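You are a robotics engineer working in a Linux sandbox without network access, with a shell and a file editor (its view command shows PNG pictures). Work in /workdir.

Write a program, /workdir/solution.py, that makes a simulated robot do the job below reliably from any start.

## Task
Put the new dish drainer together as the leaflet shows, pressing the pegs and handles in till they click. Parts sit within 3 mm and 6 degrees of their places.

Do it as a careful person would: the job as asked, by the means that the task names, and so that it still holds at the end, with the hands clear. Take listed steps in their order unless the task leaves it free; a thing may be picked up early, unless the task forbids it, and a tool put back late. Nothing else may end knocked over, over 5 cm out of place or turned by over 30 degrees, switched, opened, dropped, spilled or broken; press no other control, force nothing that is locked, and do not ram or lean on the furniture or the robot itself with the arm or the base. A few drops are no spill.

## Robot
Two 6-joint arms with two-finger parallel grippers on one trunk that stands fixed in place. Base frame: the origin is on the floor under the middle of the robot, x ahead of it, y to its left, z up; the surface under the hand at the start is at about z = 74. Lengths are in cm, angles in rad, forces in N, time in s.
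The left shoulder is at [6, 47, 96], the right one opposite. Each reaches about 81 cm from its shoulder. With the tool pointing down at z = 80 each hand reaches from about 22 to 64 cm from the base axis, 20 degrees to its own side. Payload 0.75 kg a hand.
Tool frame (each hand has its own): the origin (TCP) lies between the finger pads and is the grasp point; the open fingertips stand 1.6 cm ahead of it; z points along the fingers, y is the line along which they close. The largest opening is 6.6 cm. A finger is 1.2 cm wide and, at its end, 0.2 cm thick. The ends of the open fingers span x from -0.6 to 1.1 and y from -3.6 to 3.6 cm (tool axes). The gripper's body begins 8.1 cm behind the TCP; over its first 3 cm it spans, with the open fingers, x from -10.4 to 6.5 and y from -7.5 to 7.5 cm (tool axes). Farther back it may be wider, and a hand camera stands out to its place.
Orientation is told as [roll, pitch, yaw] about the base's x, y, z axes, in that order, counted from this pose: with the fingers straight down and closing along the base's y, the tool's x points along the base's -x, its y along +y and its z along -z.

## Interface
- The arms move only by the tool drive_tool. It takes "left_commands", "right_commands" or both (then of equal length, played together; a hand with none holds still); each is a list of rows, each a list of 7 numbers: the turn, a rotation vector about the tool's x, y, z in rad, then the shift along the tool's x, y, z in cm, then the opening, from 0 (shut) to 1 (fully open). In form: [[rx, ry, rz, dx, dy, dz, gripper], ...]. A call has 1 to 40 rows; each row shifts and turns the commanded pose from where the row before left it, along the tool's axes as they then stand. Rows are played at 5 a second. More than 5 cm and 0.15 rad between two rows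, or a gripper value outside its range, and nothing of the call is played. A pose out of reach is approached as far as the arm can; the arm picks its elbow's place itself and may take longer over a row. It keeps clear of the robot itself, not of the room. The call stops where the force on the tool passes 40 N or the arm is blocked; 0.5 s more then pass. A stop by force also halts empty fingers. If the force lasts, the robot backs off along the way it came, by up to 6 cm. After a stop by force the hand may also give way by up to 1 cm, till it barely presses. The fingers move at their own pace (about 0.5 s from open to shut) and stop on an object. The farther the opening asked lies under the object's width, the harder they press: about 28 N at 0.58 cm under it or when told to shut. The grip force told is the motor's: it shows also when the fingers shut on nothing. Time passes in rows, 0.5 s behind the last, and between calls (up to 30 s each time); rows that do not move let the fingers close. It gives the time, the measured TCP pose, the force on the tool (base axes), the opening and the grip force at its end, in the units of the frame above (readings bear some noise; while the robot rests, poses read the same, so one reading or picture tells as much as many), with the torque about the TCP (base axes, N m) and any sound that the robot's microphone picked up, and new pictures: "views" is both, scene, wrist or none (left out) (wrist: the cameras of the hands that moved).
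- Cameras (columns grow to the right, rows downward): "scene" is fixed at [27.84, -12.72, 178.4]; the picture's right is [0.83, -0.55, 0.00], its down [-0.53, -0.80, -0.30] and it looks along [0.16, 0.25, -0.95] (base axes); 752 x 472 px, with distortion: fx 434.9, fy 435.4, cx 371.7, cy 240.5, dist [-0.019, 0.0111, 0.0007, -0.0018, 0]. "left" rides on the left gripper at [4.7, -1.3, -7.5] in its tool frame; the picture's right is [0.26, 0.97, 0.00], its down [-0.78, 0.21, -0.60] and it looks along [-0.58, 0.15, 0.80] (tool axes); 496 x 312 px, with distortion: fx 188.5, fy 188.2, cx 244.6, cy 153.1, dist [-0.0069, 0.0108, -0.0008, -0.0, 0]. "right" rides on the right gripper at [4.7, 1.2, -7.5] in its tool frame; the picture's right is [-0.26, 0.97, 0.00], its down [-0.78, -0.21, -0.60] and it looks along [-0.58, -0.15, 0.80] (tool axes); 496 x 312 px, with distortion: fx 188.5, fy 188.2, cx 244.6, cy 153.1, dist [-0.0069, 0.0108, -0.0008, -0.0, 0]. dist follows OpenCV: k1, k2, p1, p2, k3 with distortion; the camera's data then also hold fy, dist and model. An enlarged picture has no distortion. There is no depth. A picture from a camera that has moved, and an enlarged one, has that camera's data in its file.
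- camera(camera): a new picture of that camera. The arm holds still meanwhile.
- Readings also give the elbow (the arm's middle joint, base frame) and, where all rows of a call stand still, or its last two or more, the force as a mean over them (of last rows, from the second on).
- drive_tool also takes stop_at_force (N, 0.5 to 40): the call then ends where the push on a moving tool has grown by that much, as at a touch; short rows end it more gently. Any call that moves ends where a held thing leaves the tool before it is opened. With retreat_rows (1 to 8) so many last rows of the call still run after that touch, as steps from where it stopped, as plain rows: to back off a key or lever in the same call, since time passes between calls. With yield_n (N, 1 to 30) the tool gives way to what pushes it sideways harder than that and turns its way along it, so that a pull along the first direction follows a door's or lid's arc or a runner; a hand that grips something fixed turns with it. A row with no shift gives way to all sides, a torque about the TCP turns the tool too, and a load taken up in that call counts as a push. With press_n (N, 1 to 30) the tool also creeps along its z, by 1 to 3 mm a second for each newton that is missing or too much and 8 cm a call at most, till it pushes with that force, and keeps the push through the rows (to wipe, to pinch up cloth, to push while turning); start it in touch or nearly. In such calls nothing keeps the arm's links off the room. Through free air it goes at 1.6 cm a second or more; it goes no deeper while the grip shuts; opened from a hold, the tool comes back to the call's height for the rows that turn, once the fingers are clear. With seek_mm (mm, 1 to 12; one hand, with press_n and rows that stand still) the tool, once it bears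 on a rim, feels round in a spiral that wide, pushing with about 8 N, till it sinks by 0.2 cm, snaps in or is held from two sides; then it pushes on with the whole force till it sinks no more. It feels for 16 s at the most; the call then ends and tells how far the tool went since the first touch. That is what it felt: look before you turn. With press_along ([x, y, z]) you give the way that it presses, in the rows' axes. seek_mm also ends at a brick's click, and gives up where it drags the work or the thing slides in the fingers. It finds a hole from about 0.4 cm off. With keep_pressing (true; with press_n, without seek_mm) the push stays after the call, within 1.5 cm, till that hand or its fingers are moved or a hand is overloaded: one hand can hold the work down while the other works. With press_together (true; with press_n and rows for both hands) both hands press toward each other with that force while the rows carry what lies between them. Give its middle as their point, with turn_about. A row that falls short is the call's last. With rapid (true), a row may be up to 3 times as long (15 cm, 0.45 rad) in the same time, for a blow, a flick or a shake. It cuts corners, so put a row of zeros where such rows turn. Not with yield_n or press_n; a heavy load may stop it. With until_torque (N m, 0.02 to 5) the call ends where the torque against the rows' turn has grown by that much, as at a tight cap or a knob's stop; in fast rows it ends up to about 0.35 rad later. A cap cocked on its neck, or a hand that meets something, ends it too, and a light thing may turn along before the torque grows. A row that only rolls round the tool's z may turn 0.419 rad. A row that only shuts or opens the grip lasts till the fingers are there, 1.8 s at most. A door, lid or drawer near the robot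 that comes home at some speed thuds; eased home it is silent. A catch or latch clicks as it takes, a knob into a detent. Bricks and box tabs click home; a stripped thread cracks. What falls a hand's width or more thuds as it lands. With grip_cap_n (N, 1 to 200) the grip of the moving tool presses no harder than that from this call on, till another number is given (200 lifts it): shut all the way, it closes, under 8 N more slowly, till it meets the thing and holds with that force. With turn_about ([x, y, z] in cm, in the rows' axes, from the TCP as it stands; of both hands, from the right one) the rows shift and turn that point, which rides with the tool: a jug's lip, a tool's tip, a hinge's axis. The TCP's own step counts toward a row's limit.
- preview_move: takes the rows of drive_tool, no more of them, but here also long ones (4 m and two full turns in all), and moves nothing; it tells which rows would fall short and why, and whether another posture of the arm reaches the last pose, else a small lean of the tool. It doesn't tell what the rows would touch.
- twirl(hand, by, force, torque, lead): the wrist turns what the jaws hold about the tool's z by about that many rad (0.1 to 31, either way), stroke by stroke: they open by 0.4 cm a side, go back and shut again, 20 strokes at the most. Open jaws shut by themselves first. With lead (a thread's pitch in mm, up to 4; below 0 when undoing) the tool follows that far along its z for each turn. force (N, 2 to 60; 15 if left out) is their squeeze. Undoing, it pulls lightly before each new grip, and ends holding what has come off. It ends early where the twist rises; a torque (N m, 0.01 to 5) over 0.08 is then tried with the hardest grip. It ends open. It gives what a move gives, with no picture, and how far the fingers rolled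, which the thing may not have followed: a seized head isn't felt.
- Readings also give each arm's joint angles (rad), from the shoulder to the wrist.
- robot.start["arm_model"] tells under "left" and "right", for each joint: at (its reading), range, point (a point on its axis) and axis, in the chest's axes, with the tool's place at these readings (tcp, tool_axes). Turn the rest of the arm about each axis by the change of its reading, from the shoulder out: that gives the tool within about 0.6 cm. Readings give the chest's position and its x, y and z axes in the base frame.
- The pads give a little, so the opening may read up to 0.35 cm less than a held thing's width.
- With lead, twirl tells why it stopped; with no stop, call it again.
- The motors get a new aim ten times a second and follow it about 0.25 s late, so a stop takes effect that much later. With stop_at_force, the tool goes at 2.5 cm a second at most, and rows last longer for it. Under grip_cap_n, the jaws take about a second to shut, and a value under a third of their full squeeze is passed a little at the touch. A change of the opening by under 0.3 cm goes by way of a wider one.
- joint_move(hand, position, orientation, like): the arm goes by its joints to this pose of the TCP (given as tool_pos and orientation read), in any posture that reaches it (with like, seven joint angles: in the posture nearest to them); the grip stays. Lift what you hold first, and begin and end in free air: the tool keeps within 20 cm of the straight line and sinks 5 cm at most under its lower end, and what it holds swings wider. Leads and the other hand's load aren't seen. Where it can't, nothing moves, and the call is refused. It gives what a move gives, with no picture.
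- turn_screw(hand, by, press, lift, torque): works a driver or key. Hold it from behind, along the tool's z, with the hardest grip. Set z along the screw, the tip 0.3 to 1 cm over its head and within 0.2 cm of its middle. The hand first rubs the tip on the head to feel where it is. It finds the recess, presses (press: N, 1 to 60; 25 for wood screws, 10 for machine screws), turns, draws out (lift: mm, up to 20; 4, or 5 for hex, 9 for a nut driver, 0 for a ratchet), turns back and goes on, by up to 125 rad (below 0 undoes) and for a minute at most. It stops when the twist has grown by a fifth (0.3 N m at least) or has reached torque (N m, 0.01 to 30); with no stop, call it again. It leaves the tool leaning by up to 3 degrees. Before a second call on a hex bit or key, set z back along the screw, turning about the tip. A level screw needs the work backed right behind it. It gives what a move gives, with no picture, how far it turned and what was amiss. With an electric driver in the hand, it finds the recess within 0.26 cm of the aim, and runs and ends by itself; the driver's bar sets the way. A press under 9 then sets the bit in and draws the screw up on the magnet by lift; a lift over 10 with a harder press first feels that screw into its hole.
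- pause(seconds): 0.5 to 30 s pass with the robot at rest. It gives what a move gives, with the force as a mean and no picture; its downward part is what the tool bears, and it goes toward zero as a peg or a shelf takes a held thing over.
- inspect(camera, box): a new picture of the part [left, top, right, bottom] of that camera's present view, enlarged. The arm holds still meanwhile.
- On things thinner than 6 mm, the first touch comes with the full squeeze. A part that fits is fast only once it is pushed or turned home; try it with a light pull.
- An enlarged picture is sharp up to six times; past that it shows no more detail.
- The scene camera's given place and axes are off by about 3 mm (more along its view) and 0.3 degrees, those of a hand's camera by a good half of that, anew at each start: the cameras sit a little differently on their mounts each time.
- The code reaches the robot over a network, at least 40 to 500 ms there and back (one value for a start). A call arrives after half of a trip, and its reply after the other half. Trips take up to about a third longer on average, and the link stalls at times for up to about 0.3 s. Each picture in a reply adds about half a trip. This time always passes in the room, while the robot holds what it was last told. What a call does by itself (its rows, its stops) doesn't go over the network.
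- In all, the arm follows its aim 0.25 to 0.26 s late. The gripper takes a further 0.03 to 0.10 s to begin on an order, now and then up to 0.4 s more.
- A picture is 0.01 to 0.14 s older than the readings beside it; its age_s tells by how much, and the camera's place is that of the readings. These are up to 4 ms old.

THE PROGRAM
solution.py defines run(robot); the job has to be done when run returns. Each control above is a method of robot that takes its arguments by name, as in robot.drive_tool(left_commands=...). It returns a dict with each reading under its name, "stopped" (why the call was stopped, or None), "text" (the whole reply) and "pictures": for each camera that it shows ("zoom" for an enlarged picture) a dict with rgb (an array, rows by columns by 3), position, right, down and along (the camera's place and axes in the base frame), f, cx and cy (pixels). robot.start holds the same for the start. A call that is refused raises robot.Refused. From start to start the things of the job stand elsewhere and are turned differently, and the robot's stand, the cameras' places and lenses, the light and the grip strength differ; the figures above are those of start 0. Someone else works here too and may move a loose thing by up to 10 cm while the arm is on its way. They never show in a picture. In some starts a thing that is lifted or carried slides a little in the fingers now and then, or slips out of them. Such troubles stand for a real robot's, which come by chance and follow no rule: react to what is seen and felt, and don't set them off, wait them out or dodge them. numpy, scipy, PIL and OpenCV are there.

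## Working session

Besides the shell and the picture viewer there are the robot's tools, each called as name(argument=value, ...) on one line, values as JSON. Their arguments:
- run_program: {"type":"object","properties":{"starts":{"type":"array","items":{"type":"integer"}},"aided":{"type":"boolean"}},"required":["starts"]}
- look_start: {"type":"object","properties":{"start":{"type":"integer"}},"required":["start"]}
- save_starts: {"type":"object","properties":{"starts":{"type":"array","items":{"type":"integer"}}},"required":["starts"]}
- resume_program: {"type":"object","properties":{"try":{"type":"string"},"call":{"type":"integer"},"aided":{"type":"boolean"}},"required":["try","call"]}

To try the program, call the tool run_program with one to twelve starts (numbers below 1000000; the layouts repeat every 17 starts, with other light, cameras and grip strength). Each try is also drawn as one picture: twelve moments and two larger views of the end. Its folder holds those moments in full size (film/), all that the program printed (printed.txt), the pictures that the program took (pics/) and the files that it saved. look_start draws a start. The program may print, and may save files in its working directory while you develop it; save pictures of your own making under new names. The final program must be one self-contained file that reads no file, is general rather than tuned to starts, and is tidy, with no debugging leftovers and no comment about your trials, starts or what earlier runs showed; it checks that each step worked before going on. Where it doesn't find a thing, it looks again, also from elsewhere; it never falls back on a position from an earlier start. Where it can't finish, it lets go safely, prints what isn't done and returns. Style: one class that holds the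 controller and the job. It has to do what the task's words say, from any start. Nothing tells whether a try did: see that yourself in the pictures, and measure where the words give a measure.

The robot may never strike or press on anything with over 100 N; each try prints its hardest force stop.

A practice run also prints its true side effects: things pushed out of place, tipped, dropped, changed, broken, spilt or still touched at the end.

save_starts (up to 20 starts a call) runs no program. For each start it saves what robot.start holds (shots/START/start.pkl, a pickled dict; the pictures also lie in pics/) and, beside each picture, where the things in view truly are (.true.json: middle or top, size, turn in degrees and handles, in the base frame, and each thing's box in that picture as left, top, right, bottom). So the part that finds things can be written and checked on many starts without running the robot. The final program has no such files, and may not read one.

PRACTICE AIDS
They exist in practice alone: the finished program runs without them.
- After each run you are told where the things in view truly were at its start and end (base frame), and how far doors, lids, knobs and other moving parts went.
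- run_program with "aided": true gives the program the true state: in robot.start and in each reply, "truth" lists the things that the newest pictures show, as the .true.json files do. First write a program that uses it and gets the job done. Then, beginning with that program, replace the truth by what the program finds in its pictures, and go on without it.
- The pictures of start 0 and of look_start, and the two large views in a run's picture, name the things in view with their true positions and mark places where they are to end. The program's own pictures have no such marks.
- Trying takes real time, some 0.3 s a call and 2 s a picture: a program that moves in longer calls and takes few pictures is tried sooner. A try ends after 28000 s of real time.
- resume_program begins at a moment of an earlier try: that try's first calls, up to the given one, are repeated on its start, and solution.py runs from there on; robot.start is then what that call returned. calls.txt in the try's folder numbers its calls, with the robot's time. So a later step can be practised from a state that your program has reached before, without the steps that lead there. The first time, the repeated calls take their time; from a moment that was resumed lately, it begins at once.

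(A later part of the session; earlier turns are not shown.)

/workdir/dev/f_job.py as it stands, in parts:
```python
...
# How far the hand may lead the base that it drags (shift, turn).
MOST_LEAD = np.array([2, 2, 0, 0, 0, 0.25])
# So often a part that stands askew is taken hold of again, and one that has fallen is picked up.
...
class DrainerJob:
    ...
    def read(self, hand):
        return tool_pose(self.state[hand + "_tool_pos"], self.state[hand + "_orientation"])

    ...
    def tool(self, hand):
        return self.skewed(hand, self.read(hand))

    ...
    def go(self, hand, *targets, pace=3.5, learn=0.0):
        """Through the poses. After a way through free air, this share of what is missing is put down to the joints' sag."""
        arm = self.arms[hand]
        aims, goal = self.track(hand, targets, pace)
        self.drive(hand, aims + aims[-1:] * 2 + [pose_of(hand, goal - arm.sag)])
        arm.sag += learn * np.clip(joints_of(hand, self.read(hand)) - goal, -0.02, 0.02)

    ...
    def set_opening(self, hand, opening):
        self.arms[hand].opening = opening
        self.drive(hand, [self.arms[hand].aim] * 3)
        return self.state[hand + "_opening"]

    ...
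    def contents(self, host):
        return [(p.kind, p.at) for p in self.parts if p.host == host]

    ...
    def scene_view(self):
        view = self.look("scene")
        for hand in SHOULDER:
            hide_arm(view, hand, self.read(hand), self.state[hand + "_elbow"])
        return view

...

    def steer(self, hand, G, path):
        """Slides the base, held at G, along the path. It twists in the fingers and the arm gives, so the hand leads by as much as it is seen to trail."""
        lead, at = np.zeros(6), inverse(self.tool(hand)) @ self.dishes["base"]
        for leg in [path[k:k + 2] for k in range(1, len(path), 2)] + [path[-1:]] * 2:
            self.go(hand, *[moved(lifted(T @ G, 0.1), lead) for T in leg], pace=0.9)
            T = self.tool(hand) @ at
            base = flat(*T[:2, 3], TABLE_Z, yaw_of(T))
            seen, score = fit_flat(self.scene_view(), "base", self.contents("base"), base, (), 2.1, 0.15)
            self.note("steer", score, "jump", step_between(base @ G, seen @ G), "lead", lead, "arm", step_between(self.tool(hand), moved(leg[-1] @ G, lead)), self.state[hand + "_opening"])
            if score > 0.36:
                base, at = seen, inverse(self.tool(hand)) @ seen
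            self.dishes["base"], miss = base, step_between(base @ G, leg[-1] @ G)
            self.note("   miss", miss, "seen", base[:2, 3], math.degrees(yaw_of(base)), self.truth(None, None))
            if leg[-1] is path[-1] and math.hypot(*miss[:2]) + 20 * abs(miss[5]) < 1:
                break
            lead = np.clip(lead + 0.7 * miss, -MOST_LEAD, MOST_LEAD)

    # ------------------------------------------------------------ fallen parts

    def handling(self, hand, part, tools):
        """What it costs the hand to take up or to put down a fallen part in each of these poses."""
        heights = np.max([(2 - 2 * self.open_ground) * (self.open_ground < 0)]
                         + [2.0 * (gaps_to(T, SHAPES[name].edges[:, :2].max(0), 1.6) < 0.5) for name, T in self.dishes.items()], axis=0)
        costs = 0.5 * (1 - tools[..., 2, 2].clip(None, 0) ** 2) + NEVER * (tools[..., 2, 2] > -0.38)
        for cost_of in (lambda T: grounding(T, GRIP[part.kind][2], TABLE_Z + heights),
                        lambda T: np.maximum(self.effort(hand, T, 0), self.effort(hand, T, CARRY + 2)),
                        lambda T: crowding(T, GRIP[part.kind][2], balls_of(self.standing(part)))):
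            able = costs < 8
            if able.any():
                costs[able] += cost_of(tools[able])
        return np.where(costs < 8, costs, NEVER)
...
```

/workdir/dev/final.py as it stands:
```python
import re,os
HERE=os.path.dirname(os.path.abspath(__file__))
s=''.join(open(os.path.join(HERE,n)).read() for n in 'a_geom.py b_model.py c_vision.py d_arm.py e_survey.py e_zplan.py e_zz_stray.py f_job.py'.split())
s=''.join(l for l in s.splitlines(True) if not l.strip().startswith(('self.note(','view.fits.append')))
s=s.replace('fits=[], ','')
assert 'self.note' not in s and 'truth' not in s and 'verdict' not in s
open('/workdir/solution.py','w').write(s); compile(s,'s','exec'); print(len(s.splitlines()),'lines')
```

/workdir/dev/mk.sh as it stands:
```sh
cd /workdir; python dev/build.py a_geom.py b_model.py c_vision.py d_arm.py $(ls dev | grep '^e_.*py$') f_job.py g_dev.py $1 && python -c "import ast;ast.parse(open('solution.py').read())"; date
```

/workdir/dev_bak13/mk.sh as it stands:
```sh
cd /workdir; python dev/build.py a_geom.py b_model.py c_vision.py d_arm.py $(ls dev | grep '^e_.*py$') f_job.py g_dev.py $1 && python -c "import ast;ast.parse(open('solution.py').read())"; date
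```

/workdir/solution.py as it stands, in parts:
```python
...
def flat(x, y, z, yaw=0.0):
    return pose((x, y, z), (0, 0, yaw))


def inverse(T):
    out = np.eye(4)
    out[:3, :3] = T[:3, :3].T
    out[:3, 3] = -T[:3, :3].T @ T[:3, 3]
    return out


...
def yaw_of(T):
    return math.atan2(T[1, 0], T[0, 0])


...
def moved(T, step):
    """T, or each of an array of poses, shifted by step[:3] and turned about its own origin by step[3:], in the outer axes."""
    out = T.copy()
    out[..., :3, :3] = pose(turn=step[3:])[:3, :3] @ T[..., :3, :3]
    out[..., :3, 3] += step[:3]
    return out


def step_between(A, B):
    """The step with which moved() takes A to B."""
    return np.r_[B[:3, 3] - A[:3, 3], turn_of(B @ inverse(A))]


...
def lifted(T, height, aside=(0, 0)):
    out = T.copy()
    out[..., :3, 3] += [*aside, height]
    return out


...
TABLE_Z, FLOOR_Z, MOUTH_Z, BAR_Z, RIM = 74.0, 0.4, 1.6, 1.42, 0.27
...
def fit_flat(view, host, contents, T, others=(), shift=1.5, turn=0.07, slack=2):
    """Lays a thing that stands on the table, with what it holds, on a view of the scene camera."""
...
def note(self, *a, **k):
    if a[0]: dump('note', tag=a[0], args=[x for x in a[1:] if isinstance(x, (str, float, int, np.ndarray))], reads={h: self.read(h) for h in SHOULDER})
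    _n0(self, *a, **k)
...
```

run_program(starts=[136,137,141,144,145,147], aided=true)

```text
start 136: the program ran to its end; ended at 173 s after 80 calls; force stops 0; side effects: none; picture: runs/042_start136/film.png
truly, at the start (base frame, cm): drainer base middle [57.1, 14.8, 75.2], turned 93.0 degrees; tall plate hoop middle [60.8, 52.8, 79.1], turned -89.0 degrees; tall plate hoop middle [46.9, 45.7, 79.1], turned -89.0 degrees; tall plate hoop middle [60.9, 38.8, 79.1], turned -89.0 degrees; low plate hoop middle [46.8, 52.7, 77.7], turned -89.0 degrees; low plate hoop middle [60.9, 45.8, 77.7], turned -89.0 degrees; low plate hoop middle [46.9, 38.7, 77.7], turned -89.0 degrees; cutlery cup middle [34.6, 0.5, 78.7], turned -128.0 degrees; cutlery cup middle [33.0, 15.2, 78.7], turned -95.0 degrees; tumbler peg middle [39.9, -11.8, 79.1], turned 94.0 degrees; tumbler peg middle [40.2, -16.8, 79.1], turned 94.0 degrees; tumbler peg middle [40.5, -21.8, 79.1], turned 94.0 degrees; tumbler peg middle [40.9, -26.8, 79.1], turned 94.0 degrees; drainer handle middle [57.0, -20.2, 77.6], turned -86.0 degrees; drainer handle middle [57.3, -26.2, 77.6], turned -86.0 degrees; hoop packing tray middle [53.9, 45.7, 74.8], turned -89.0 degrees
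truly, at the end (base frame, cm): drainer base middle [43.5, 12.4, 75.2], turned 18.0 degrees; tall plate hoop middle [60.8, 52.8, 79.1], turned -89.0 degrees; tall plate hoop middle [46.9, 45.7, 79.1], turned -89.0 degrees; tall plate hoop middle [60.9, 38.8, 79.1], turned -89.0 degrees; low plate hoop middle [46.8, 52.7, 77.7], turned -89.0 degrees; low plate hoop middle [60.9, 45.8, 77.7], turned -89.0 degrees; low plate hoop middle [46.9, 38.7, 77.7], turned -89.0 degrees; cutlery cup middle [35.4, 41.6, 78.7], turned -177.0 degrees; cutlery cup middle [35.3, 51.3, 78.7], turned -87.0 degrees; tumbler peg middle [39.8, -12.0, 79.1], turned 94.0 degrees; tumbler peg middle [40.2, -17.0, 79.1], turned 94.0 degrees; tumbler peg middle [40.5, -22.0, 79.1], turned 94.0 degrees; tumbler peg middle [40.9, -27.0, 79.1], turned 94.0 degrees; drainer handle middle [56.9, -20.3, 77.6], turned -86.0 degrees; drainer handle middle [57.4, -26.3, 77.6], turned -86.0 degrees

start 137: the program ran to its end; ended at 70 s after 33 calls; force stops 0; side effects: none; picture: runs/042_start137/film.png
truly, at the start (base frame, cm): drainer base middle [53.2, 4.8, 75.2], turned 178.0 degrees; tall plate hoop middle [64.2, 38.8, 79.1], turned -86.0 degrees; tall plate hoop middle [50.7, 30.9, 79.1], turned -86.0 degrees; tall plate hoop middle [65.2, 24.9, 79.1], turned -86.0 degrees; low plate hoop middle [50.2, 37.8, 77.7], turned -86.0 degrees; low plate hoop middle [64.7, 31.9, 77.7], turned -86.0 degrees; low plate hoop middle [51.2, 23.9, 77.7], turned -86.0 degrees; cutlery cup middle [38.5, -26.5, 78.7], turned -86.0 degrees; cutlery cup middle [37.4, -36.1, 78.7], turned 14.0 degrees; tumbler peg middle [47.2, -23.6, 79.1], turned 91.0 degrees; tumbler peg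 middle [47.3, -28.6, 79.1], turned 91.0 degrees; tumbler peg middle [47.4, -33.6, 79.1], turned 91.0 degrees; tumbler peg middle [47.4, -38.6, 79.1], turned 91.0 degrees; drainer handle middle [63.8, -32.9, 77.6], turned -89.0 degrees; drainer handle middle [63.9, -38.9, 77.6], turned -89.0 degrees; hoop packing tray middle [57.7, 31.4, 74.8], turned -86.0 degrees
truly, at the end (base frame, cm): drainer base middle [43.1, 2.1, 75.2], turned -109.0 degrees; tall plate hoop middle [64.4, 39.6, 79.1], turned -91.0 degrees; tall plate hoop middle [50.4, 32.7, 79.1], turned -91.0 degrees; tall plate hoop middle [64.3, 25.6, 79.1], turned -90.0 degrees; low plate hoop middle [50.4, 39.8, 77.7], turned -91.0 degrees; low plate hoop middle [64.3, 32.6, 77.7], turned -90.0 degrees; low plate hoop middle [50.4, 25.7, 77.7], turned -90.0 degrees; cutlery cup middle [38.5, -26.5, 78.7], turned -86.0 degrees; cutlery cup middle [37.4, -36.1, 78.7], turned 14.0 degrees; tumbler peg middle [47.2, -23.6, 79.1], turned 91.0 degrees; tumbler peg middle [47.3, -28.6, 79.1], turned 91.0 degrees; tumbler peg middle [47.4, -33.6, 79.1], turned 91.0 degrees; tumbler peg middle [47.4, -38.6, 79.1], turned 91.0 degrees; drainer handle middle [63.9, -32.9, 77.6], turned -89.0 degrees; drainer handle middle [63.9, -38.9, 77.6], turned -89.0 degrees

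start 141: the program ran to its end; ended at 76 s after 35 calls; force stops 0; side effects: none; picture: runs/042_start141/film.png
truly, at the start (base frame, cm): drainer base middle [51.8, 0.1, 75.2], turned 85.0 degrees; tall plate hoop middle [64.0, 40.1, 79.1], turned -88.0 degrees; tall plate hoop middle [50.3, 32.7, 79.1], turned -88.0 degrees; tall plate hoop middle [64.5, 26.1, 79.1], turned -88.0 degrees; low plate hoop middle [50.0, 39.7, 77.7], turned -88.0 degrees; low plate hoop middle [64.3, 33.1, 77.7], turned -88.0 degrees; low plate hoop middle [50.5, 25.7, 77.7], turned -88.0 degrees; cutlery cup middle [52.4, -29.6, 79.1], turned 19.0 degrees; cutlery cup middle [37.7, -37.4, 78.7], turned -14.0 degrees; tumbler peg middle [46.1, -25.7, 79.1], turned 93.0 degrees; tumbler peg middle [46.4, -30.7, 79.1], turned 93.0 degrees; tumbler peg middle [46.6, -35.7, 79.1], turned 93.0 degrees; tumbler peg middle [46.9, -40.6, 79.1], turned 93.0 degrees; drainer handle middle [63.1, -34.3, 77.6], turned -87.0 degrees; drainer handle middle [63.4, -40.3, 77.6], turned -87.0 degrees; peg packing tray middle [57.0, -32.6, 74.8], turned -87.0 degrees
truly, at the end (base frame, cm): drainer base middle [47.3, 1.6, 75.2], turned 3.0 degrees; tall plate hoop middle [64.0, 40.1, 79.1], turned -88.0 degrees; tall plate hoop middle [50.3, 32.7, 79.1], turned -88.0 degrees; tall plate hoop middle [64.5, 26.1, 79.1], turned -88.0 degrees; low plate hoop middle [50.0, 39.7, 77.7], turned -88.0 degrees; low plate hoop middle [64.3, 33.1, 77.7], turned -88.0 degrees; low plate hoop middle [50.5, 25.7, 77.7], turned -88.0 degrees; cutlery cup middle [52.4, -29.6, 79.1], turned 19.0 degrees; cutlery cup middle [37.7, -37.4, 78.7], turned -14.0 degrees; tumbler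 peg middle [46.1, -25.7, 79.1], turned 93.0 degrees; tumbler peg middle [46.4, -30.7, 79.1], turned 93.0 degrees; tumbler peg middle [46.6, -35.7, 79.1], turned 93.0 degrees; tumbler peg middle [46.9, -40.6, 79.1], turned 93.0 degrees; drainer handle middle [63.1, -34.3, 77.6], turned -87.0 degrees; drainer handle middle [63.4, -40.3, 77.6], turned -87.0 degrees

start 144: the program ran to its end; ended at 87 s after 38 calls; force stops 0; side effects: none; picture: runs/042_start144/film.png
truly, at the start (base frame, cm): drainer base middle [48.6, 10.2, 75.2], turned 157.0 degrees; tall plate hoop middle [57.7, 48.3, 79.1], turned -88.0 degrees; tall plate hoop middle [43.9, 40.9, 79.1], turned -88.0 degrees; tall plate hoop middle [58.1, 34.3, 79.1], turned -88.0 degrees; low plate hoop middle [43.7, 47.9, 77.7], turned -88.0 degrees; low plate hoop middle [57.9, 41.3, 77.7], turned -88.0 degrees; low plate hoop middle [44.1, 33.9, 77.7], turned -88.0 degrees; cutlery cup middle [47.0, -24.5, 79.1], turned 180.0 degrees; cutlery cup middle [53.0, -39.2, 78.7], turned -65.0 degrees; tumbler peg middle [40.0, -14.0, 79.1], turned 90.0 degrees; tumbler peg middle [40.0, -19.0, 79.1], turned 90.0 degrees; tumbler peg middle [40.0, -24.0, 79.1], turned 90.0 degrees; drainer handle middle [56.5, -23.5, 77.6], turned -90.0 degrees; drainer handle middle [56.5, -29.5, 77.6], turned -90.0 degrees; hoop packing tray middle [50.9, 41.1, 74.8], turned -88.0 degrees; peg packing tray middle [50.5, -21.5, 74.8], turned -90.0 degrees
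truly, at the end (base frame, cm): drainer base middle [37.4, 9.1, 75.2], turned -91.0 degrees; tall plate hoop middle [57.9, 49.3, 79.1], turned -93.0 degrees; tall plate hoop middle [43.6, 43.0, 79.1], turned -93.0 degrees; tall plate hoop middle [57.1, 35.3, 79.1], turned -93.0 degrees; low plate hoop middle [44.0, 50.0, 77.7], turned -93.0 degrees; low plate hoop middle [57.5, 42.3, 77.7], turned -93.0 degrees; low plate hoop middle [43.2, 36.0, 77.7], turned -93.0 degrees; cutlery cup middle [47.2, -24.6, 79.1], turned 179.0 degrees; cutlery cup middle [53.0, -39.2, 78.7], turned -65.0 degrees; tumbler peg middle [40.3, -14.0, 79.1], turned 90.0 degrees; tumbler peg middle [40.2, -19.0, 79.1], turned 90.0 degrees; tumbler peg middle [40.2, -24.0, 79.1], turned 90.0 degrees; tumbler peg middle [40.2, -29.0, 79.1], turned 90.0 degrees; drainer handle middle [56.7, -23.7, 77.6], turned -90.0 degrees; drainer handle middle [56.7, -29.7, 77.6], turned -90.0 degrees

start 145: the program ran to its end; ended at 123 s after 56 calls; force stops 0; side effects: none; picture: runs/042_start145/film.png
truly, at the start (base frame, cm): drainer base middle [48.3, 4.6, 75.2], turned -86.0 degrees; tall plate hoop middle [55.1, 44.0, 79.1], turned -95.0 degrees; tall plate hoop middle [40.6, 38.1, 79.1], turned -95.0 degrees; tall plate hoop middle [54.0, 30.0, 79.1], turned -95.0 degrees; low plate hoop middle [41.2, 45.1, 77.7], turned -95.0 degrees; low plate hoop middle [54.6, 37.0, 77.7], turned -95.0 degrees; low plate hoop middle [40.0, 31.2, 77.7], turned -95.0 degrees; cutlery cup middle [29.9, -5.2, 78.7], turned 101.0 degrees; cutlery cup middle [39.7, -44.3, 78.7], turned 19.0 degrees; tumbler peg middle [35.0, -19.0, 79.1], turned 90.0 degrees; tumbler peg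 middle [35.0, -24.0, 79.1], turned 90.0 degrees; tumbler peg middle [35.0, -29.0, 79.1], turned 90.0 degrees; tumbler peg middle [35.0, -34.0, 79.1], turned 90.0 degrees; drainer handle middle [51.5, -28.5, 77.6], turned -90.0 degrees; drainer handle middle [51.5, -34.5, 77.6], turned -90.0 degrees; peg packing tray middle [45.5, -26.5, 74.8], turned -90.0 degrees
truly, at the end (base frame, cm): drainer base middle [39.4, 3.3, 75.2], turned -26.0 degrees; tall plate hoop middle [55.1, 44.0, 79.1], turned -95.0 degrees; tall plate hoop middle [40.6, 38.3, 79.1], turned -95.0 degrees; tall plate hoop middle [53.9, 30.1, 79.1], turned -95.0 degrees; low plate hoop middle [41.2, 45.2, 77.7], turned -95.0 degrees; low plate hoop middle [54.5, 37.1, 77.7], turned -95.0 degrees; low plate hoop middle [40.0, 31.3, 77.7], turned -95.0 degrees; cutlery cup middle [47.8, -52.7, 78.7], turned 91.0 degrees; cutlery cup middle [39.7, -44.3, 78.7], turned 19.0 degrees; tumbler peg middle [35.0, -19.1, 79.1], turned 90.0 degrees; tumbler peg middle [35.0, -24.1, 79.1], turned 90.0 degrees; tumbler peg middle [35.0, -29.1, 79.1], turned 90.0 degrees; tumbler peg middle [35.0, -34.1, 79.1], turned 90.0 degrees; drainer handle middle [51.5, -28.5, 77.6], turned -90.0 degrees; drainer handle middle [51.5, -34.5, 77.6], turned -90.0 degrees

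start 147: the program ran to its end; ended at 150 s after 65 calls; force stops 0; side effects: none; picture: runs/042_start147/film.png
truly, at the start (base frame, cm): drainer base middle [49.1, -4.7, 75.2], turned -86.0 degrees; tall plate hoop middle [54.7, 33.7, 79.1], turned -89.0 degrees; tall plate hoop middle [40.8, 26.5, 79.1], turned -89.0 degrees; tall plate hoop middle [55.0, 19.7, 79.1], turned -89.0 degrees; low plate hoop middle [40.7, 33.5, 77.7], turned -89.0 degrees; low plate hoop middle [54.8, 26.7, 77.7], turned -89.0 degrees; low plate hoop middle [41.0, 19.5, 77.7], turned -89.0 degrees; cutlery cup middle [29.3, -7.4, 78.7], turned 164.0 degrees; cutlery cup middle [50.1, -30.3, 79.1], turned -19.0 degrees; tumbler peg middle [35.0, -29.0, 79.1], turned 90.0 degrees; tumbler peg middle [35.0, -34.0, 79.1], turned 90.0 degrees; tumbler peg middle [35.0, -39.0, 79.1], turned 90.0 degrees; tumbler peg middle [35.0, -44.0, 79.1], turned 90.0 degrees; drainer handle middle [51.5, -38.5, 77.6], turned -90.0 degrees; drainer handle middle [51.5, -44.5, 77.6], turned -90.0 degrees; peg packing tray middle [45.5, -36.5, 74.8], turned -90.0 degrees
truly, at the end (base frame, cm): drainer base middle [38.8, -1.0, 75.2], turned 5.0 degrees; tall plate hoop middle [54.8, 34.5, 79.1], turned -93.0 degrees; tall plate hoop middle [40.6, 28.1, 79.1], turned -93.0 degrees; tall plate hoop middle [54.2, 20.5, 79.1], turned -93.0 degrees; low plate hoop middle [40.9, 35.1, 77.7], turned -93.0 degrees; low plate hoop middle [54.5, 27.5, 77.7], turned -93.0 degrees; low plate hoop middle [40.2, 21.1, 77.7], turned -93.0 degrees; cutlery cup middle [43.6, -56.4, 78.7], turned 89.0 degrees; cutlery cup middle [50.1, -30.3, 79.1], turned -19.0 degrees; tumbler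 peg middle [35.0, -29.0, 79.1], turned 90.0 degrees; tumbler peg middle [35.0, -34.0, 79.1], turned 90.0 degrees; tumbler peg middle [35.0, -39.0, 79.1], turned 90.0 degrees; tumbler peg middle [35.0, -44.0, 79.1], turned 90.0 degrees; drainer handle middle [51.5, -38.5, 77.6], turned -90.0 degrees; drainer handle middle [51.5, -44.5, 77.6], turned -90.0 degrees
```

```bash
cd /workdir; for s in 137 144 147; do echo == $s; grep -h "steer\|miss\|hold\|END" runs/042_start$s/log.txt | paste - - | sed 's/ 0.00 | 0.0 0.0//g; s/ -\?0.00 | -\?0.0 -\?0.0//g' | cut -c1-260; done; for s in 136 141 145; do echo == $s; grep -h "steer" runs/042_start$s/log.txt | awk '{printf "%s ", $3}'; grep -h " miss" runs/042_start$s/log.txt | awk '{printf "(%s %s %s) ", $3,$4,$9}'; echo; done
```

```text
== 137
34/14 hold 5.23 5.25 28.50 	38/16 steer 0.65 jump [-0.08 -0.01 -0.0] lead [0.00 0.00 0.0] arm [-0.40 -0.14 -0.25 | 0.0 0.6 1.0] 5.24 
38/16    miss [-0.43 -0.18 0.8] seen [51.39  2.65] -168.11  base [51.0, 2.3] -168.0 	42/18 steer 0.66 jump [-0.02 0.00 -0.1] lead [-0.30 -0.13 0.6] arm [-0.25 -0.14 -0.20 | -0.0 0.3 -0.1] 5.24 
42/18    miss [0.06 -0.06 -0.7] seen [48.58  0.2 ] -151.60  base [48.2, -0.1] -152.0 	45/20 steer 0.65 jump [-0.02 -0.02 -0.1] lead [-0.25 -0.17 0.1] arm [-0.66 -0.28 -0.19 | -0.1 0.5 -1.5] 5.23 
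45/20    miss [-0.37 -0.13 -1.5] seen [46.57 -0.84] -143.27  base [46.2, -1.1] -143.0 	48/22 steer 0.64 jump [-0.05 0.05 -0.1] lead [-0.51 -0.26 -0.9] arm [-0.17 0.14 -0.19 | 0.1 0.6 1.4] 5.23 
48/22    miss [0.43 0.35 2.5] seen [43.02 -0.7 ] -132.25  base [42.6, -0.9] -132.0 	52/24 steer 0.67 jump [0.01 0.06 -0.2] lead [-0.21 -0.01 0.8] arm [-0.01 0.07 -0.18 | 0.0 0.5 1.4] 5.23 
52/24    miss [0.29 0.01 1.0] seen [43.28  2.37] -115.82  base [42.9, 2.1] -116.0 	55/26 steer 0.66 jump [-0.03 0.04 -0.2] lead [-0.01 -0.01 1.5] arm [-0.08 0.11 -0.18 | -0.1 0.5 2.3] 5.23 
55/26    miss [0.06 0.02 1.4] seen [43.54  2.3 ] -108.72  base [43.1, 2.1] -109.0 	68/33 END (base [43.52  2.34] -108.75) (hoop_tray [57.8  33.06] -0.15) (peg_tray [ 58.43 -30.69] 0.98) moved 1.36 0.01 
== 144
37/15 hold 5.23 5.25 33.00 	40/17 steer 0.64 jump [0.03 -0.08 -0.4] lead [0.00 0.00 0.0] arm [0.03 -0.03 -0.06 | -0.0 0.1 0.9] 5.23 
40/17    miss [0.06 -0.08 1.4] seen [46.08  8.5 ] 170.01  base [45.8, 9.0] 170.0 	44/19 steer 0.61 jump [0.02 0.02 -0.3] lead [0.04 -0.06 1.0] arm [-0.00 -0.13 -0.05 | 0.0 0.1 0.6] 5.23 
44/19    miss [-0.02 -0.13 0.4] seen [43.82  8.56] -174.02  base [43.6, 9.1] -174.0 	49/21 steer 0.54 jump [0.07 0.02 -0.2] lead [0.03 -0.14 1.2] arm [0.01 -0.19 -0.03 | 0.1 0.1 0.5] 5.23 
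49/21    miss [-0.06 -0.11 0.2] seen [41.39  8.56] -158.81  base [41.2, 9.1] -158.0 	53/23 steer 0.51 jump [0.10 0.02 -0.3] lead [-0.01 -0.22 1.4] arm [-0.04 -0.03 -0.05 | -0.1 0.2 1.2] 5.23 
53/23    miss [-0.15 0.10 1.0] seen [38.91  8.23] -144.65  base [38.7, 8.7] -144.0 	57/25 steer 0.51 jump [0.07 -0.01 -0.1] lead [-0.12 -0.15 2.1] arm [0.11 0.17 -0.05 | -0.1 0.4 2.0] 5.23 
57/25    miss [0.05 0.21 1.3] seen [37.48  9.31] -129.90  base [37.3, 9.8] -130.0 	62/27 steer 0.52 jump [0.09 -0.04 -0.1] lead [-0.08 -0.01 3.0] arm [-0.06 -0.09 -0.13 | -0.1 0.3 1.1] 5.23 
62/27    miss [-0.21 -0.20 -0.5] seen [37.81 11.25] -113.17  base [37.6, 11.7] -113.0 	66/29 steer 0.55 jump [0.11 -0.09 0.1] lead [-0.23 -0.15 2.6] arm [-0.14 -0.14 -0.14 | -0.3 0.4 0.3] 5.23 
66/29    miss [-0.21 -0.08 -1.0] seen [37.78  9.96] -97.65  base [37.6, 10.4] -98.0 	69/31 steer 0.57 jump [0.03 -0.02 0.01 | 0.0 0.0 0.1] lead [-0.37 -0.21 2.0] arm [-0.10 -0.24 -0.10 | -0.4 0.2 0.8] 5.23 
69/31    miss [-0.04 -0.14 -0.01 | 0.0 0.0 0.1] seen [37.65  8.59] -91.27  base [37.5, 9.0] -91.0 	84/38 END (base [37.62  8.62] -91.24) (hoop_tray [50.95 42.22] -3.36) (peg_tray [ 50.85 -22.44] -0.55) moved 1.58 0.23 
== 147
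84/34 hold 5.21 5.25 22.80 	87/36 steer 0.48 jump [-0.02 0.06 -0.1] lead [0.00 0.00 0.0] arm [-0.15 0.30 0.20 | 0.3 -0.2 0.3] 5.21 
87/36    miss [-0.06 0.13 0.3] seen [45.87 -5.16] -86.07  base [46.7, -4.9] -86.0 	90/38 steer 0.48 jump [0.02 0.03 -0.3] lead [-0.04 0.09 0.2] arm [0.03 0.37 0.22 | 0.3 -0.3 0.3] 5.21 
90/38    miss [0.15 0.07 0.2] seen [43.16 -5.11] -86.05  base [44.0, -4.8] -86.0 	93/40 steer 0.48 jump [-0.01 0.01 -0.1] lead [0.06 0.14 0.4] arm [-0.08 0.43 0.19 | 0.6 -0.2 0.4] 5.21 
93/40    miss [-0.05 0.08 0.3] seen [40.86 -5.12] -86.10  base [41.7, -4.8] -86.0 	96/42 steer 0.48 jump [-0.02 0.08 -0.1] lead [0.02 0.20 0.6] arm [-0.12 0.31 0.21 | 0.5 -0.1 0.4] 5.21 
96/42    miss [-0.04 -0.17 0.2] seen [38.34 -4.86] -86.00  base [39.2, -4.6] -86.0 	99/44 steer 0.46 jump [-0.02 0.05 -0.0] lead [-0.01 0.08 0.7] arm [-0.00 0.34 0.20 | 0.3 -0.1 0.6] 5.21 
99/44    miss [0.12 -0.08 0.3] seen [35.69 -4.96] -86.09  base [36.5, -4.7] -86.0 	104/46 steer 0.48 jump [0.05 -0.05 -0.3] lead [0.08 0.02 0.9] arm [-0.04 0.22 0.17 | 0.2 -0.3 1.4] 5.21 
104/46    miss [0.04 -0.06 1.2] seen [34.62 -5.09] -72.01  base [35.4, -4.8] -72.0 	108/48 steer 0.47 jump [-0.02 0.00 -0.3] lead [0.11 -0.02 1.8] arm [-0.40 0.39 0.18 | 0.6 -0.0 2.2] 5.21 
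108/48    miss [-0.30 0.19 1.5] seen [32.52 -5.35] -64.80  base [33.3, -5.0] -65.0 	113/50 steer 0.46 jump [0.11 -0.06 0.1] lead [-0.10 0.11 2.8] arm [0.07 0.33 -0.03 | 0.3 -0.4 0.4] 5.21 
113/50    miss [0.35 0.13 -1.4] seen [32.73 -3.76] -46.85  base [33.5, -3.4] -47.0 	117/52 steer 0.50 jump [0.08 -0.16 -0.1] lead [0.14 0.20 1.8] arm [0.11 0.15 -0.13 | 0.1 -0.2 0.4] 5.21 
117/52    miss [0.09 0.04 -0.4] seen [35.64 -5.03] -32.93  base [36.4, -4.6] -33.0 	121/54 steer 0.54 jump [-0.02 -0.06 0.5] lead [0.20 0.23 1.5] arm [0.05 0.21 -0.07 | -0.1 -0.2 1.2] 5.21 
121/54    miss [-0.04 0.15 0.2] seen [38.35 -3.9 ] -18.48  base [39.2, -3.5] -19.0 	126/56 steer 0.54 jump [-0.06 0.02 -0.1] lead [0.18 0.33 1.7] arm [-0.05 0.23 0.02 | -0.1 -0.2 1.5] 5.21 
126/56    miss [-0.10 0.07 0.5] seen [38.46 -2.54] -3.77  base [39.2, -2.2] -4.0 	130/58 steer 0.52 jump [-0.07 0.03 0.0] lead [0.11 0.38 2.0] arm [0.07 0.26 0.05 | 0.1 -0.2 0.9] 5.21 
130/58    miss [0.13 0.05 -0.4] seen [38.1  -1.33] 4.61  base [38.9, -1.0] 4.0 	146/65 END (base [38.02 -1.35] 4.76) (hoop_tray [46.77 27.21] -2.56) (peg_tray [ 44.95 -36.88] 0.21) moved 1.23 0.02 
== 136
0.53 0.53 0.55 0.55 0.54 0.54 0.51 0.49 0.47 0.47 ([-0.39 -0.11 -0.8]) ([-0.10 -0.20 -0.8]) ([0.18 0.07 -0.8]) ([-0.08 0.02 -0.2]) ([0.05 0.14 -0.4]) ([0.07 -0.02 0.3]) ([0.05 -0.21 -1.6]) ([0.02 0.30 0.6]) ([-0.11 0.22 0.3]) ([-0.10 -0.05 0.1]) 
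== 141
0.57 0.57 0.56 0.57 0.61 0.65 0.64 ([0.37 -0.23 -1.9]) ([-0.08 0.17 0.9]) ([-0.21 0.12 1.4]) ([0.24 -0.07 -1.4]) ([-0.04 0.05 -0.4]) ([-0.24 -0.21 0.5]) ([-0.51 0.05 -0.9]) 
== 145
0.61 0.58 0.59 0.53 0.53 0.58 0.60 ([-0.33 -0.05 -1.4]) ([-0.05 0.17 -0.5]) ([-0.03 0.14 0.0]) ([0.38 0.22 2.1]) ([0.11 0.20 1.2]) ([-0.10 -0.01 0.7]) ([0.10 0.02 0.2]) 
```

resume_program(try="041_start140", call=488, aided=true)

```text
start 140: the program ran to its end; ended at 1271 s after 59 calls; force stops 0; side effects: none; picture: runs/043_start140/film.png
truly, at the start (base frame, cm): drainer base middle [56.6, 14.3, 75.2], turned -93.0 degrees; tall plate hoop middle [61.8, 52.1, 79.1], turned -90.0 degrees; tall plate hoop middle [47.8, 45.1, 79.1], turned -90.0 degrees; tall plate hoop middle [61.7, 38.1, 79.1], turned -90.0 degrees; low plate hoop middle [47.8, 52.1, 77.7], turned -90.0 degrees; low plate hoop middle [61.8, 45.1, 77.7], turned -90.0 degrees; low plate hoop middle [47.7, 38.1, 77.7], turned -90.0 degrees; cutlery cup middle [54.8, -34.0, 78.7], turned -57.0 degrees; cutlery cup middle [38.7, 13.3, 78.7], turned -132.0 degrees; tumbler peg middle [45.0, -9.0, 79.1], turned 90.0 degrees; tumbler peg middle [45.0, -14.0, 79.1], turned 90.0 degrees; tumbler peg middle [45.0, -19.0, 79.1], turned 90.0 degrees; tumbler peg middle [45.0, -24.0, 79.1], turned 90.0 degrees; drainer handle middle [61.5, -18.5, 77.6], turned -90.0 degrees; drainer handle middle [61.5, -24.5, 77.6], turned -90.0 degrees; hoop packing tray middle [54.8, 45.1, 74.8], turned -90.0 degrees
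truly, at the end (base frame, cm): drainer base middle [48.8, 11.4, 75.2], turned 1.0 degrees; tall plate hoop middle [39.9, 15.5, 79.2], turned 0.0 degrees; tall plate hoop middle [37.0, 15.4, 79.2], turned 0.0 degrees; tall plate hoop middle [42.8, 15.5, 79.2], turned 0.0 degrees; low plate hoop middle [48.6, 15.6, 77.8], turned 1.0 degrees; low plate hoop middle [45.7, 15.6, 77.8], turned 1.0 degrees; low plate hoop middle [51.5, 15.6, 77.8], turned 1.0 degrees; cutlery cup middle [58.3, 18.6, 79.2], turned 1.0 degrees; cutlery cup middle [58.3, 11.6, 79.2], turned 1.0 degrees; tumbler peg middle [46.0, -10.8, 79.1], turned 91.0 degrees; tumbler peg middle [46.2, -15.8, 79.1], turned 91.0 degrees; tumbler peg middle [46.3, -20.8, 79.1], turned 91.0 degrees; tumbler peg middle [46.4, -25.8, 79.1], turned 91.0 degrees; drainer handle middle [62.7, -19.8, 77.6], turned -88.0 degrees; drainer handle middle [64.0, 11.5, 77.7], turned 1.0 degrees
the left arm was stopped: stopped in row 8 (left hand): the held thing left the tool; the commanded pose is now the measured one
```

```bash
cd /workdir; cat runs/043_start140/log.txt | sed 's/ 0.00 | 0.0 0.0//g; s/ -\?0.00 | -\?0.0 -\?0.0//g' | cut -c1-260
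```

```text
1132/1 mount left 0.95 [-0.25 -0.01  0.52] 
1132/2 mount right 0.19 [-0.27  0.07 -0.2 ] 
1148/5 survey base 0.63 [43.07 14.83] -95.95 
1148/5 survey hoop_tray 0.61 [54.56 45.35] -0.49 
1148/5 survey peg_tray 0.68 [ 55.15 -15.84] -0.09 
1148/5 view #0
1148/5 PLAN 4778 (left [-10.55  -8.88] 0 [49.32  9.83] -5.95) handle8 (left [-11.05  -8.88] 0 [44.32  7.33] 1.55) peg13 peg12 peg11 peg10 
1158/7 hand base 0.70 [-0.30 0.14 -0.41 | -1.4 1.3 0.0] #1
1162/9 hand base 0.70 [-0.40 0.25 -0.59 | -1.2 1.2 0.2] #2
1165/10 settle [-0.1   0.05 -0.15] 
1168/11 settle [ 0.03 -0.04  0.1 ] 
1169/12 hold 5.21 5.25 21.80 
1173/14 steer 0.63 jump [0.01 -0.29 -7.2] lead [0.00 0.00 0.0] arm [-0.27 -0.08 -0.09 | 0.0 0.1 -0.1] 5.10 
1173/14    miss [-0.23 0.17 7.2] seen [40.85 13.43] -88.13  base [41.2, 12.8] -88.0 
   TEXT 15 stopped in row 8 (left hand): the held thing left the tool; the commanded pose is now the measured one
1184/18 TROUBLE the left arm was stopped: stopped in row 8 (left hand): the held thing left the tool; the commanded pose is now the measured one 
1189/20 survey base 0.61 [41.95 12.63] -88.37 
1189/20 survey hoop_tray 0.61 [54.56 45.35] -0.50 
1189/20 survey peg_tray 0.67 [ 55.16 -15.87] 0.01 
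1189/20 view #3
1189/20 PLAN 4782 (left [-10.55  -8.88] 0 [49.45 10.13] -5.87) handle8 (left [-11.05  -8.88] 0 [45.7   8.88] -5.87) peg13 peg12 peg11 peg10 
1197/22 hand base 0.73 [-0.49 0.16 -0.61 | -1.5 0.5 -0.0] #4
1200/24 hand base 0.68 [-0.51 0.24 -0.63 | -1.4 0.6 0.2] #5
1204/25 settle [ 0.09  0.13 -0.11] 
1206/26 settle [ 0.06 -0.04  0.11] 
1208/27 hold 5.24 5.25 21.70 
1210/29 steer 0.62 jump [0.07 -0.26 -6.1] lead [0.00 0.00 0.0] arm [0.06 -0.13 -0.12 | 0.2 -0.2 -1.5] 5.14 
1210/29    miss [0.06 0.09 4.7] seen [43.52 13.08] -93.03  base [43.9, 12.5] -93.0 
1215/31 steer 0.65 jump [2.26 -0.80 -4.0] lead [0.04 0.06 3.3] arm [0.03 -0.06 -0.00 | 0.4 -0.3 0.6] 0.47 
1215/31    miss [-2.23 0.91 7.4] seen [45.14 14.57] -103.32  base [45.4, 14.0] -103.0 
1219/33 steer 0.67 jump [0.15 0.11 1.2] lead [-1.52 0.70 8.5] arm [0.12 0.20 -0.01 | 0.1 -0.3 1.8] 0.46 
1219/33    miss [-0.89 -0.07 2.2] seen [44.94 16.1 ] -90.57  base [45.2, 15.5] -90.0 
1224/35 steer 0.63 jump [-0.15 -0.25 -2.8] lead [-2.00 0.65 10.0] arm [-0.06 0.24 0.02 | 0.1 0.1 2.0] 0.52 
1224/35    miss [-0.48 -0.47 3.7] seen [44.42 14.88] -77.06  base [44.8, 14.4] -77.0 
1229/37 steer 0.61 jump [0.06 -0.20 -5.4] lead [-2.00 0.33 12.6] arm [0.05 0.28 2.2] 0.63 
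1229/37    miss [-0.29 -0.62 6.7] seen [41.65 14.27] -65.03  base [42.0, 13.8] -65.0 
1234/39 steer 0.62 jump [0.15 -0.26 -7.2] lead [-2.00 -0.11 14.3] arm [0.00 0.19 0.03 | -0.1 0.1 2.4] 0.85 
1234/39    miss [-0.23 -0.66 12.3] seen [41.69 14.12] -55.71  base [42.0, 13.6] -55.0 
1239/41 steer 0.60 jump [-0.01 0.09 3.7] lead [-2.00 -0.58 14.3] arm [0.02 0.08 0.07 | -0.1 0.0 1.8] 0.74 
1239/41    miss [0.13 -0.96 8.1] seen [44.58 14.17] -36.44  base [44.8, 13.7] -36.0 
1244/43 steer 0.61 jump [-0.19 0.19 5.8] lead [-1.91 -1.25 14.3] arm [-0.08 0.02 0.08 | -0.2 -0.1 2.1] 0.60 
1244/43    miss [0.61 -0.97 2.5] seen [46.6  13.05] -15.90  base [46.8, 12.6] -16.0 
1248/45 steer 0.64 jump [-0.29 0.26 7.1] lead [-1.48 -1.92 14.3] arm [-0.00 0.11 0.12 | -0.4 -0.3 1.7] 0.42 
1248/45    miss [0.87 -0.61 -5.0] seen [47.86 11.71] -0.87  base [48.0, 11.1] -1.0 
1251/47 steer 0.64 jump [-0.21 0.07 4.9] lead [-0.87 -2.00 10.8] arm [0.32 0.38 0.12 | -0.4 -0.2 2.2] 0.30 
1251/47    miss [0.61 -0.29 -5.9] seen [47.99 11.55] -0.01  base [48.2, 11.0] 0.0 
1254/49 steer 0.63 jump [-0.07 0.06 2.5] lead [-0.44 -2.00 6.7] arm [0.07 0.03 0.11 | -0.2 -0.3 0.1] 0.28 
1254/49    miss [-0.08 -0.67 -6.3] seen [48.61 12.01] 0.45  base [48.8, 11.4] 0.0 
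1270/55 survey base 0.61 [48.62 11.94] 0.50 
1270/55 survey hoop_tray 0.61 [54.48 45.69] -1.38 
1270/55 survey peg_tray 0.68 [ 56.38 -17.34] 1.56 
1270/55 view #6
1270/55 PLAN 4602 handle8 (left [-11.05  -8.88] 0 [44.87  9.44] -7.00) peg13 peg12 peg11 peg10 
1270/55 END (base [48.62 11.94] 0.50) (hoop_tray [54.48 45.69] -1.38) (peg_tray [ 56.38 -17.34] 1.56) moved 0.35 1.94 
```

View /workdir/runs/043_start140/film.png

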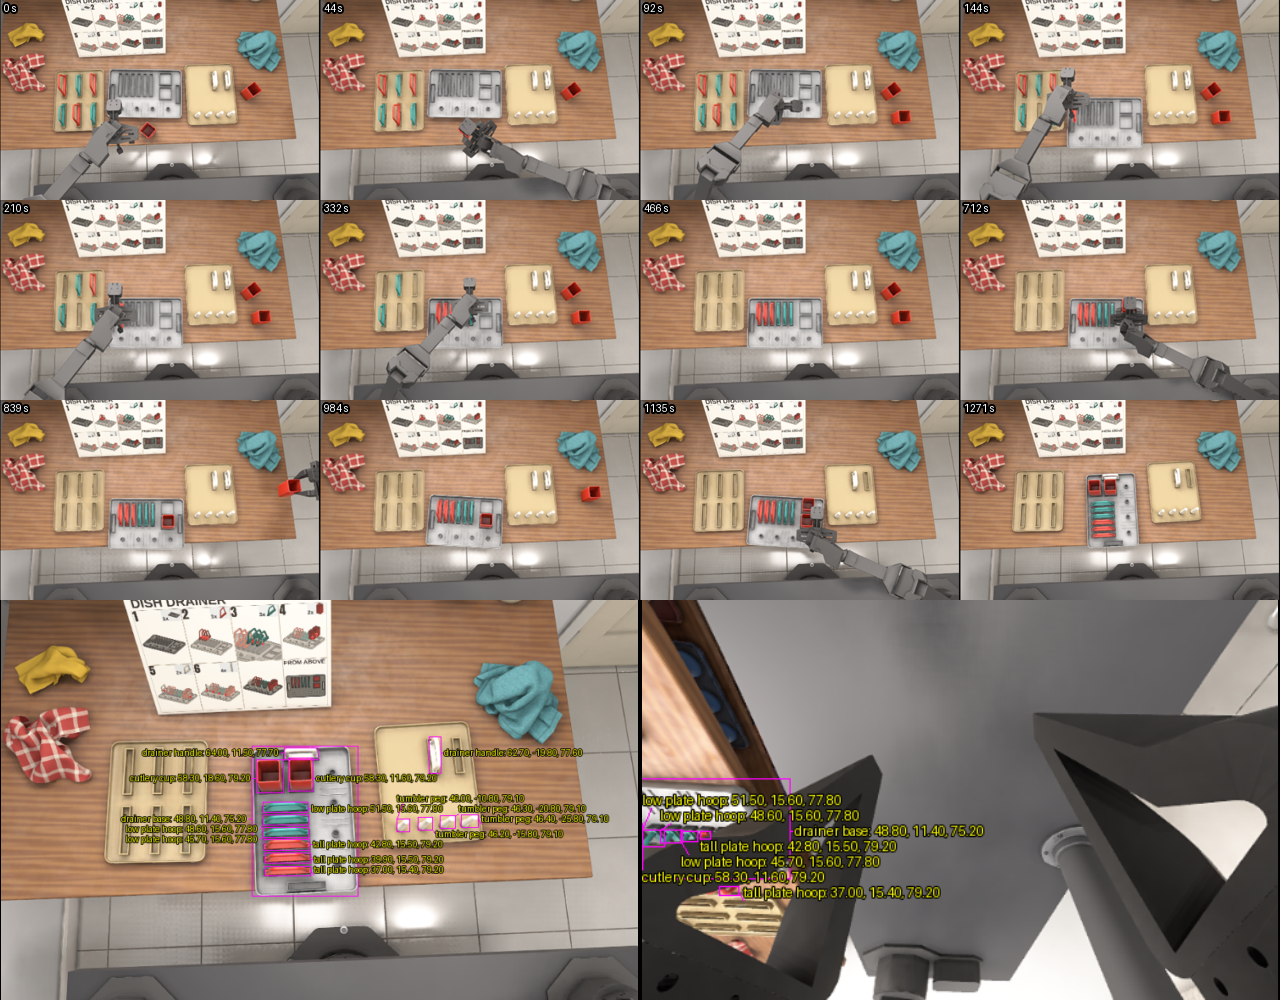

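```bash
cd /workdir; python - <<'E'
f='dev/f_job.py'
s=open(f).read(); a=s.index('    def steer(self'); b=s.index('    # ------------------------------------------------------------ fallen parts')
s=s[:a]+'''    def steer(self, hand, G, path):
        """Slides the base, held at G, along the path. It twists in the fingers and the arm gives, so the hand leads by as much as it is seen to trail."""
        lead = np.zeros(6)
        for leg in [path[k:k + 2] for k in range(1, len(path), 2)] + [path[-1:]] * 2:
            self.slide(hand, [lifted(T @ moved(G, lead), 0.1) for T in leg])
            miss = step_between(G, inverse(self.dishes["base"]) @ leg[-1] @ G)
            self.note("   miss", miss, "lead", lead, self.truth(None, None))
            if (np.abs(miss) > MOST_LEAD + 0.05).any():
                raise RuntimeError("the base does not follow the hand")
            if leg[-1] is path[-1] and math.hypot(*miss[:2]) + 20 * abs(miss[5]) < 1:
                break
            lead = np.clip(lead + 0.8 * miss, -MOST_LEAD, MOST_LEAD)

    def slide(self, hand, tools):
        """Takes the hand that holds the base through these poses and looks where the base then stands. Fingers that slip off a socket still pinch the rim."""
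        at = inverse(self.tool(hand)) @ self.dishes["base"]
        try:
            self.go(hand, *tools, pace=0.9)
        except RuntimeError as trouble:
            if "left the tool" not in str(trouble):
                raise
            self.set_opening(hand, 0)
            self.go(hand, tools[-1], pace=0.9)
        T = self.tool(hand) @ at
        expected = flat(*T[:2, 3], TABLE_Z, yaw_of(T))
        seen, score = fit_flat(self.scene_view(), "base", self.contents("base"), expected, (), 4.5, 0.25, 3)
        self.note("steer", score, "jump", step_between(expected, seen), self.state[hand + "_opening"])
        self.dishes["base"] = seen if score > 0.36 else expected

'''+s[b:]
s=s.replace('MOST_LEAD = np.array([2, 2, 0, 0, 0, 0.25])','MOST_LEAD = np.array([3.5, 3.5, 0, 0, 0, 0.35])')
open(f,'w').write(s)
E
sed -n '/^def likely_steps/,/^def about/p;/^def register/,/^# ---/p' clean_v3.py; sh dev/mk.sh; tail -5 solution.py; grep -n "verdict" dev/f_job.py
```

```text
def likely_steps(view, rows, T, pivot, steps, slack, count):
    """Those few of the steps (shift, turn about the pivot) that best lay the edges within slack pixels of the picture's."""
    rows = rows[np.random.default_rng(0).permutation(len(rows))[:260]]
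    _, normals, _ = edge_pixels(view, rows, T)
    sectors = np.rint(np.arctan2(normals[:, 1], normals[:, 0]) * 8 / math.pi).astype(int) % 16
    kinds, index = np.unique(rows[:, 9].astype(int) * 16 + sectors, return_inverse=True)
    maps = []
    for kind in kinds:
        slope = slopes(view, 1.3)[kind // 16]
        rise = slope @ np.float32([math.cos(kind * math.pi / 8), math.sin(kind * math.pi / 8)])
        rise = np.abs(rise) if kind // 16 == PALE else rise
        fit = np.clip((rise - 0.04) / 0.2, 0, 1) * (rise > 0.92 * cv2.magnitude(slope[..., 0].copy(), slope[..., 1].copy()))
        fit = cv2.GaussianBlur(cv2.dilate(fit, np.ones((2 * slack - 1,) * 2, np.uint8)), (0, 0), slack / 2)
        fit -= 0.7 * cv2.blur(fit, (10 * slack + 1,) * 2)
        maps.append(cv2.copyMakeBorder(np.where(view.hidden > 0, np.float32(0), fit), 1, 1, 1, 1, cv2.BORDER_CONSTANT, value=0))
    maps, arms, scores = np.array(maps), (carry(T, rows[:, :3]) - pivot).astype(np.float32), []
    for chunk in np.array_split(steps, len(steps) // 1500 + 1):
        turns = (view.T[:3, :3].T @ Rotation.from_rotvec(chunk[:, 3:]).as_matrix()).astype(np.float32)
        q = turns @ arms.T + ((pivot + chunk[:, :3] - view.T[:3, 3]) @ view.T[:3, :3]).astype(np.float32)[:, :, None]
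        scale = view.f / np.maximum(q[:, 2], 0.5)
        x = np.clip(q[:, 0] * scale + view.centre[0] + 1.5, 0, maps.shape[2] - 1).astype(np.int32)
        y = np.clip(q[:, 1] * scale + view.centre[1] + 1.5, 0, maps.shape[1] - 1).astype(np.int32)
        scores.append(maps[index, y, x].mean(1))
    scores, best = np.concatenate(scores), []
    middle = arms[:: max(1, len(arms) // 6)]
    places = steps[:, None, :3] + np.cross(steps[:, None, 3:], middle)
    apart = 4 * slack * np.linalg.norm(middle.mean(0) + pivot - view.T[:3, 3]) / view.f
    for _ in range(count):
        k = int(np.argmax(scores))
        best.append(steps[k])
        scores[np.linalg.norm(places - places[k], axis=2).max(1) < apart] = -9
    return best


def about(pivot, step):
def register(view, things, others, frame, spread, steps=(), slack=4):
    """The motion that lays the things on the view, and how well. It is a small one in the frame, or near one of the steps."""
    still, pivot = np.eye(4), frame[:3, 3]
    rows = scene_edges(view, things, others)
    if len(rows) < 12:
        return still, 0.0
    tries = [still]
    if len(steps) > 1:
        tries += [about(pivot, step) for step in likely_steps(view, rows, still, pivot, steps, slack, 4)]
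    tries = [refine(view, rows, E, (still, frame), spread, (10, 7, 5, 3)) for E in tries]
    E = max(tries, key=lambda E: agreement(view, rows, E))
    camera, view.T = view.T, inverse(E) @ view.T
    rows = scene_edges(view, things, others)
    view.T = camera
    E = refine(view, rows, E, (still, frame), spread, (4, 3, 2, 2))
    return E, agreement(view, rows, E)


# ---------------------------------------------------------------- the arms
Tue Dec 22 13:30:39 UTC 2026
DrainerJob.note = note
_grasp = DrainerJob.grasp
def grasp(self, hand, part, G):
    dump('grasp', hand=hand, kind=part.kind, P=self.place_of(part), G=G, host=part.host); return _grasp(self, hand, part, G)
DrainerJob.grasp = grasp
1100:        self.note("END", len(self.filled), self.verdict())
```

```bash
cd /workdir; python - <<'E'
f='dev/f_job.py'
s=open(f).read()
a='''            if (np.abs(miss) > MOST_LEAD + 0.05).any():
                raise RuntimeError("the base does not follow the hand")
            if leg[-1] is path[-1] and math.hypot(*miss[:2]) + 20 * abs(miss[5]) < 1:
'''
b='''            off = math.hypot(*miss[:2]) + 20 * abs(miss[5])
            if off > 9:
                raise RuntimeError("the base does not follow the hand")
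            if off < 1 and leg[-1] is path[-1]:
'''
assert a in s; open(f,'w').write(s.replace(a,b))
E
python dev/final.py; python dev/lint.py; sh dev/mk.sh
```

```text
2192 lines
unused globals {'_'}
unused methods {'__init__'}
unread attrs set()
unknown attrs set()
dups []
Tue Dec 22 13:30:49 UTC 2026
```

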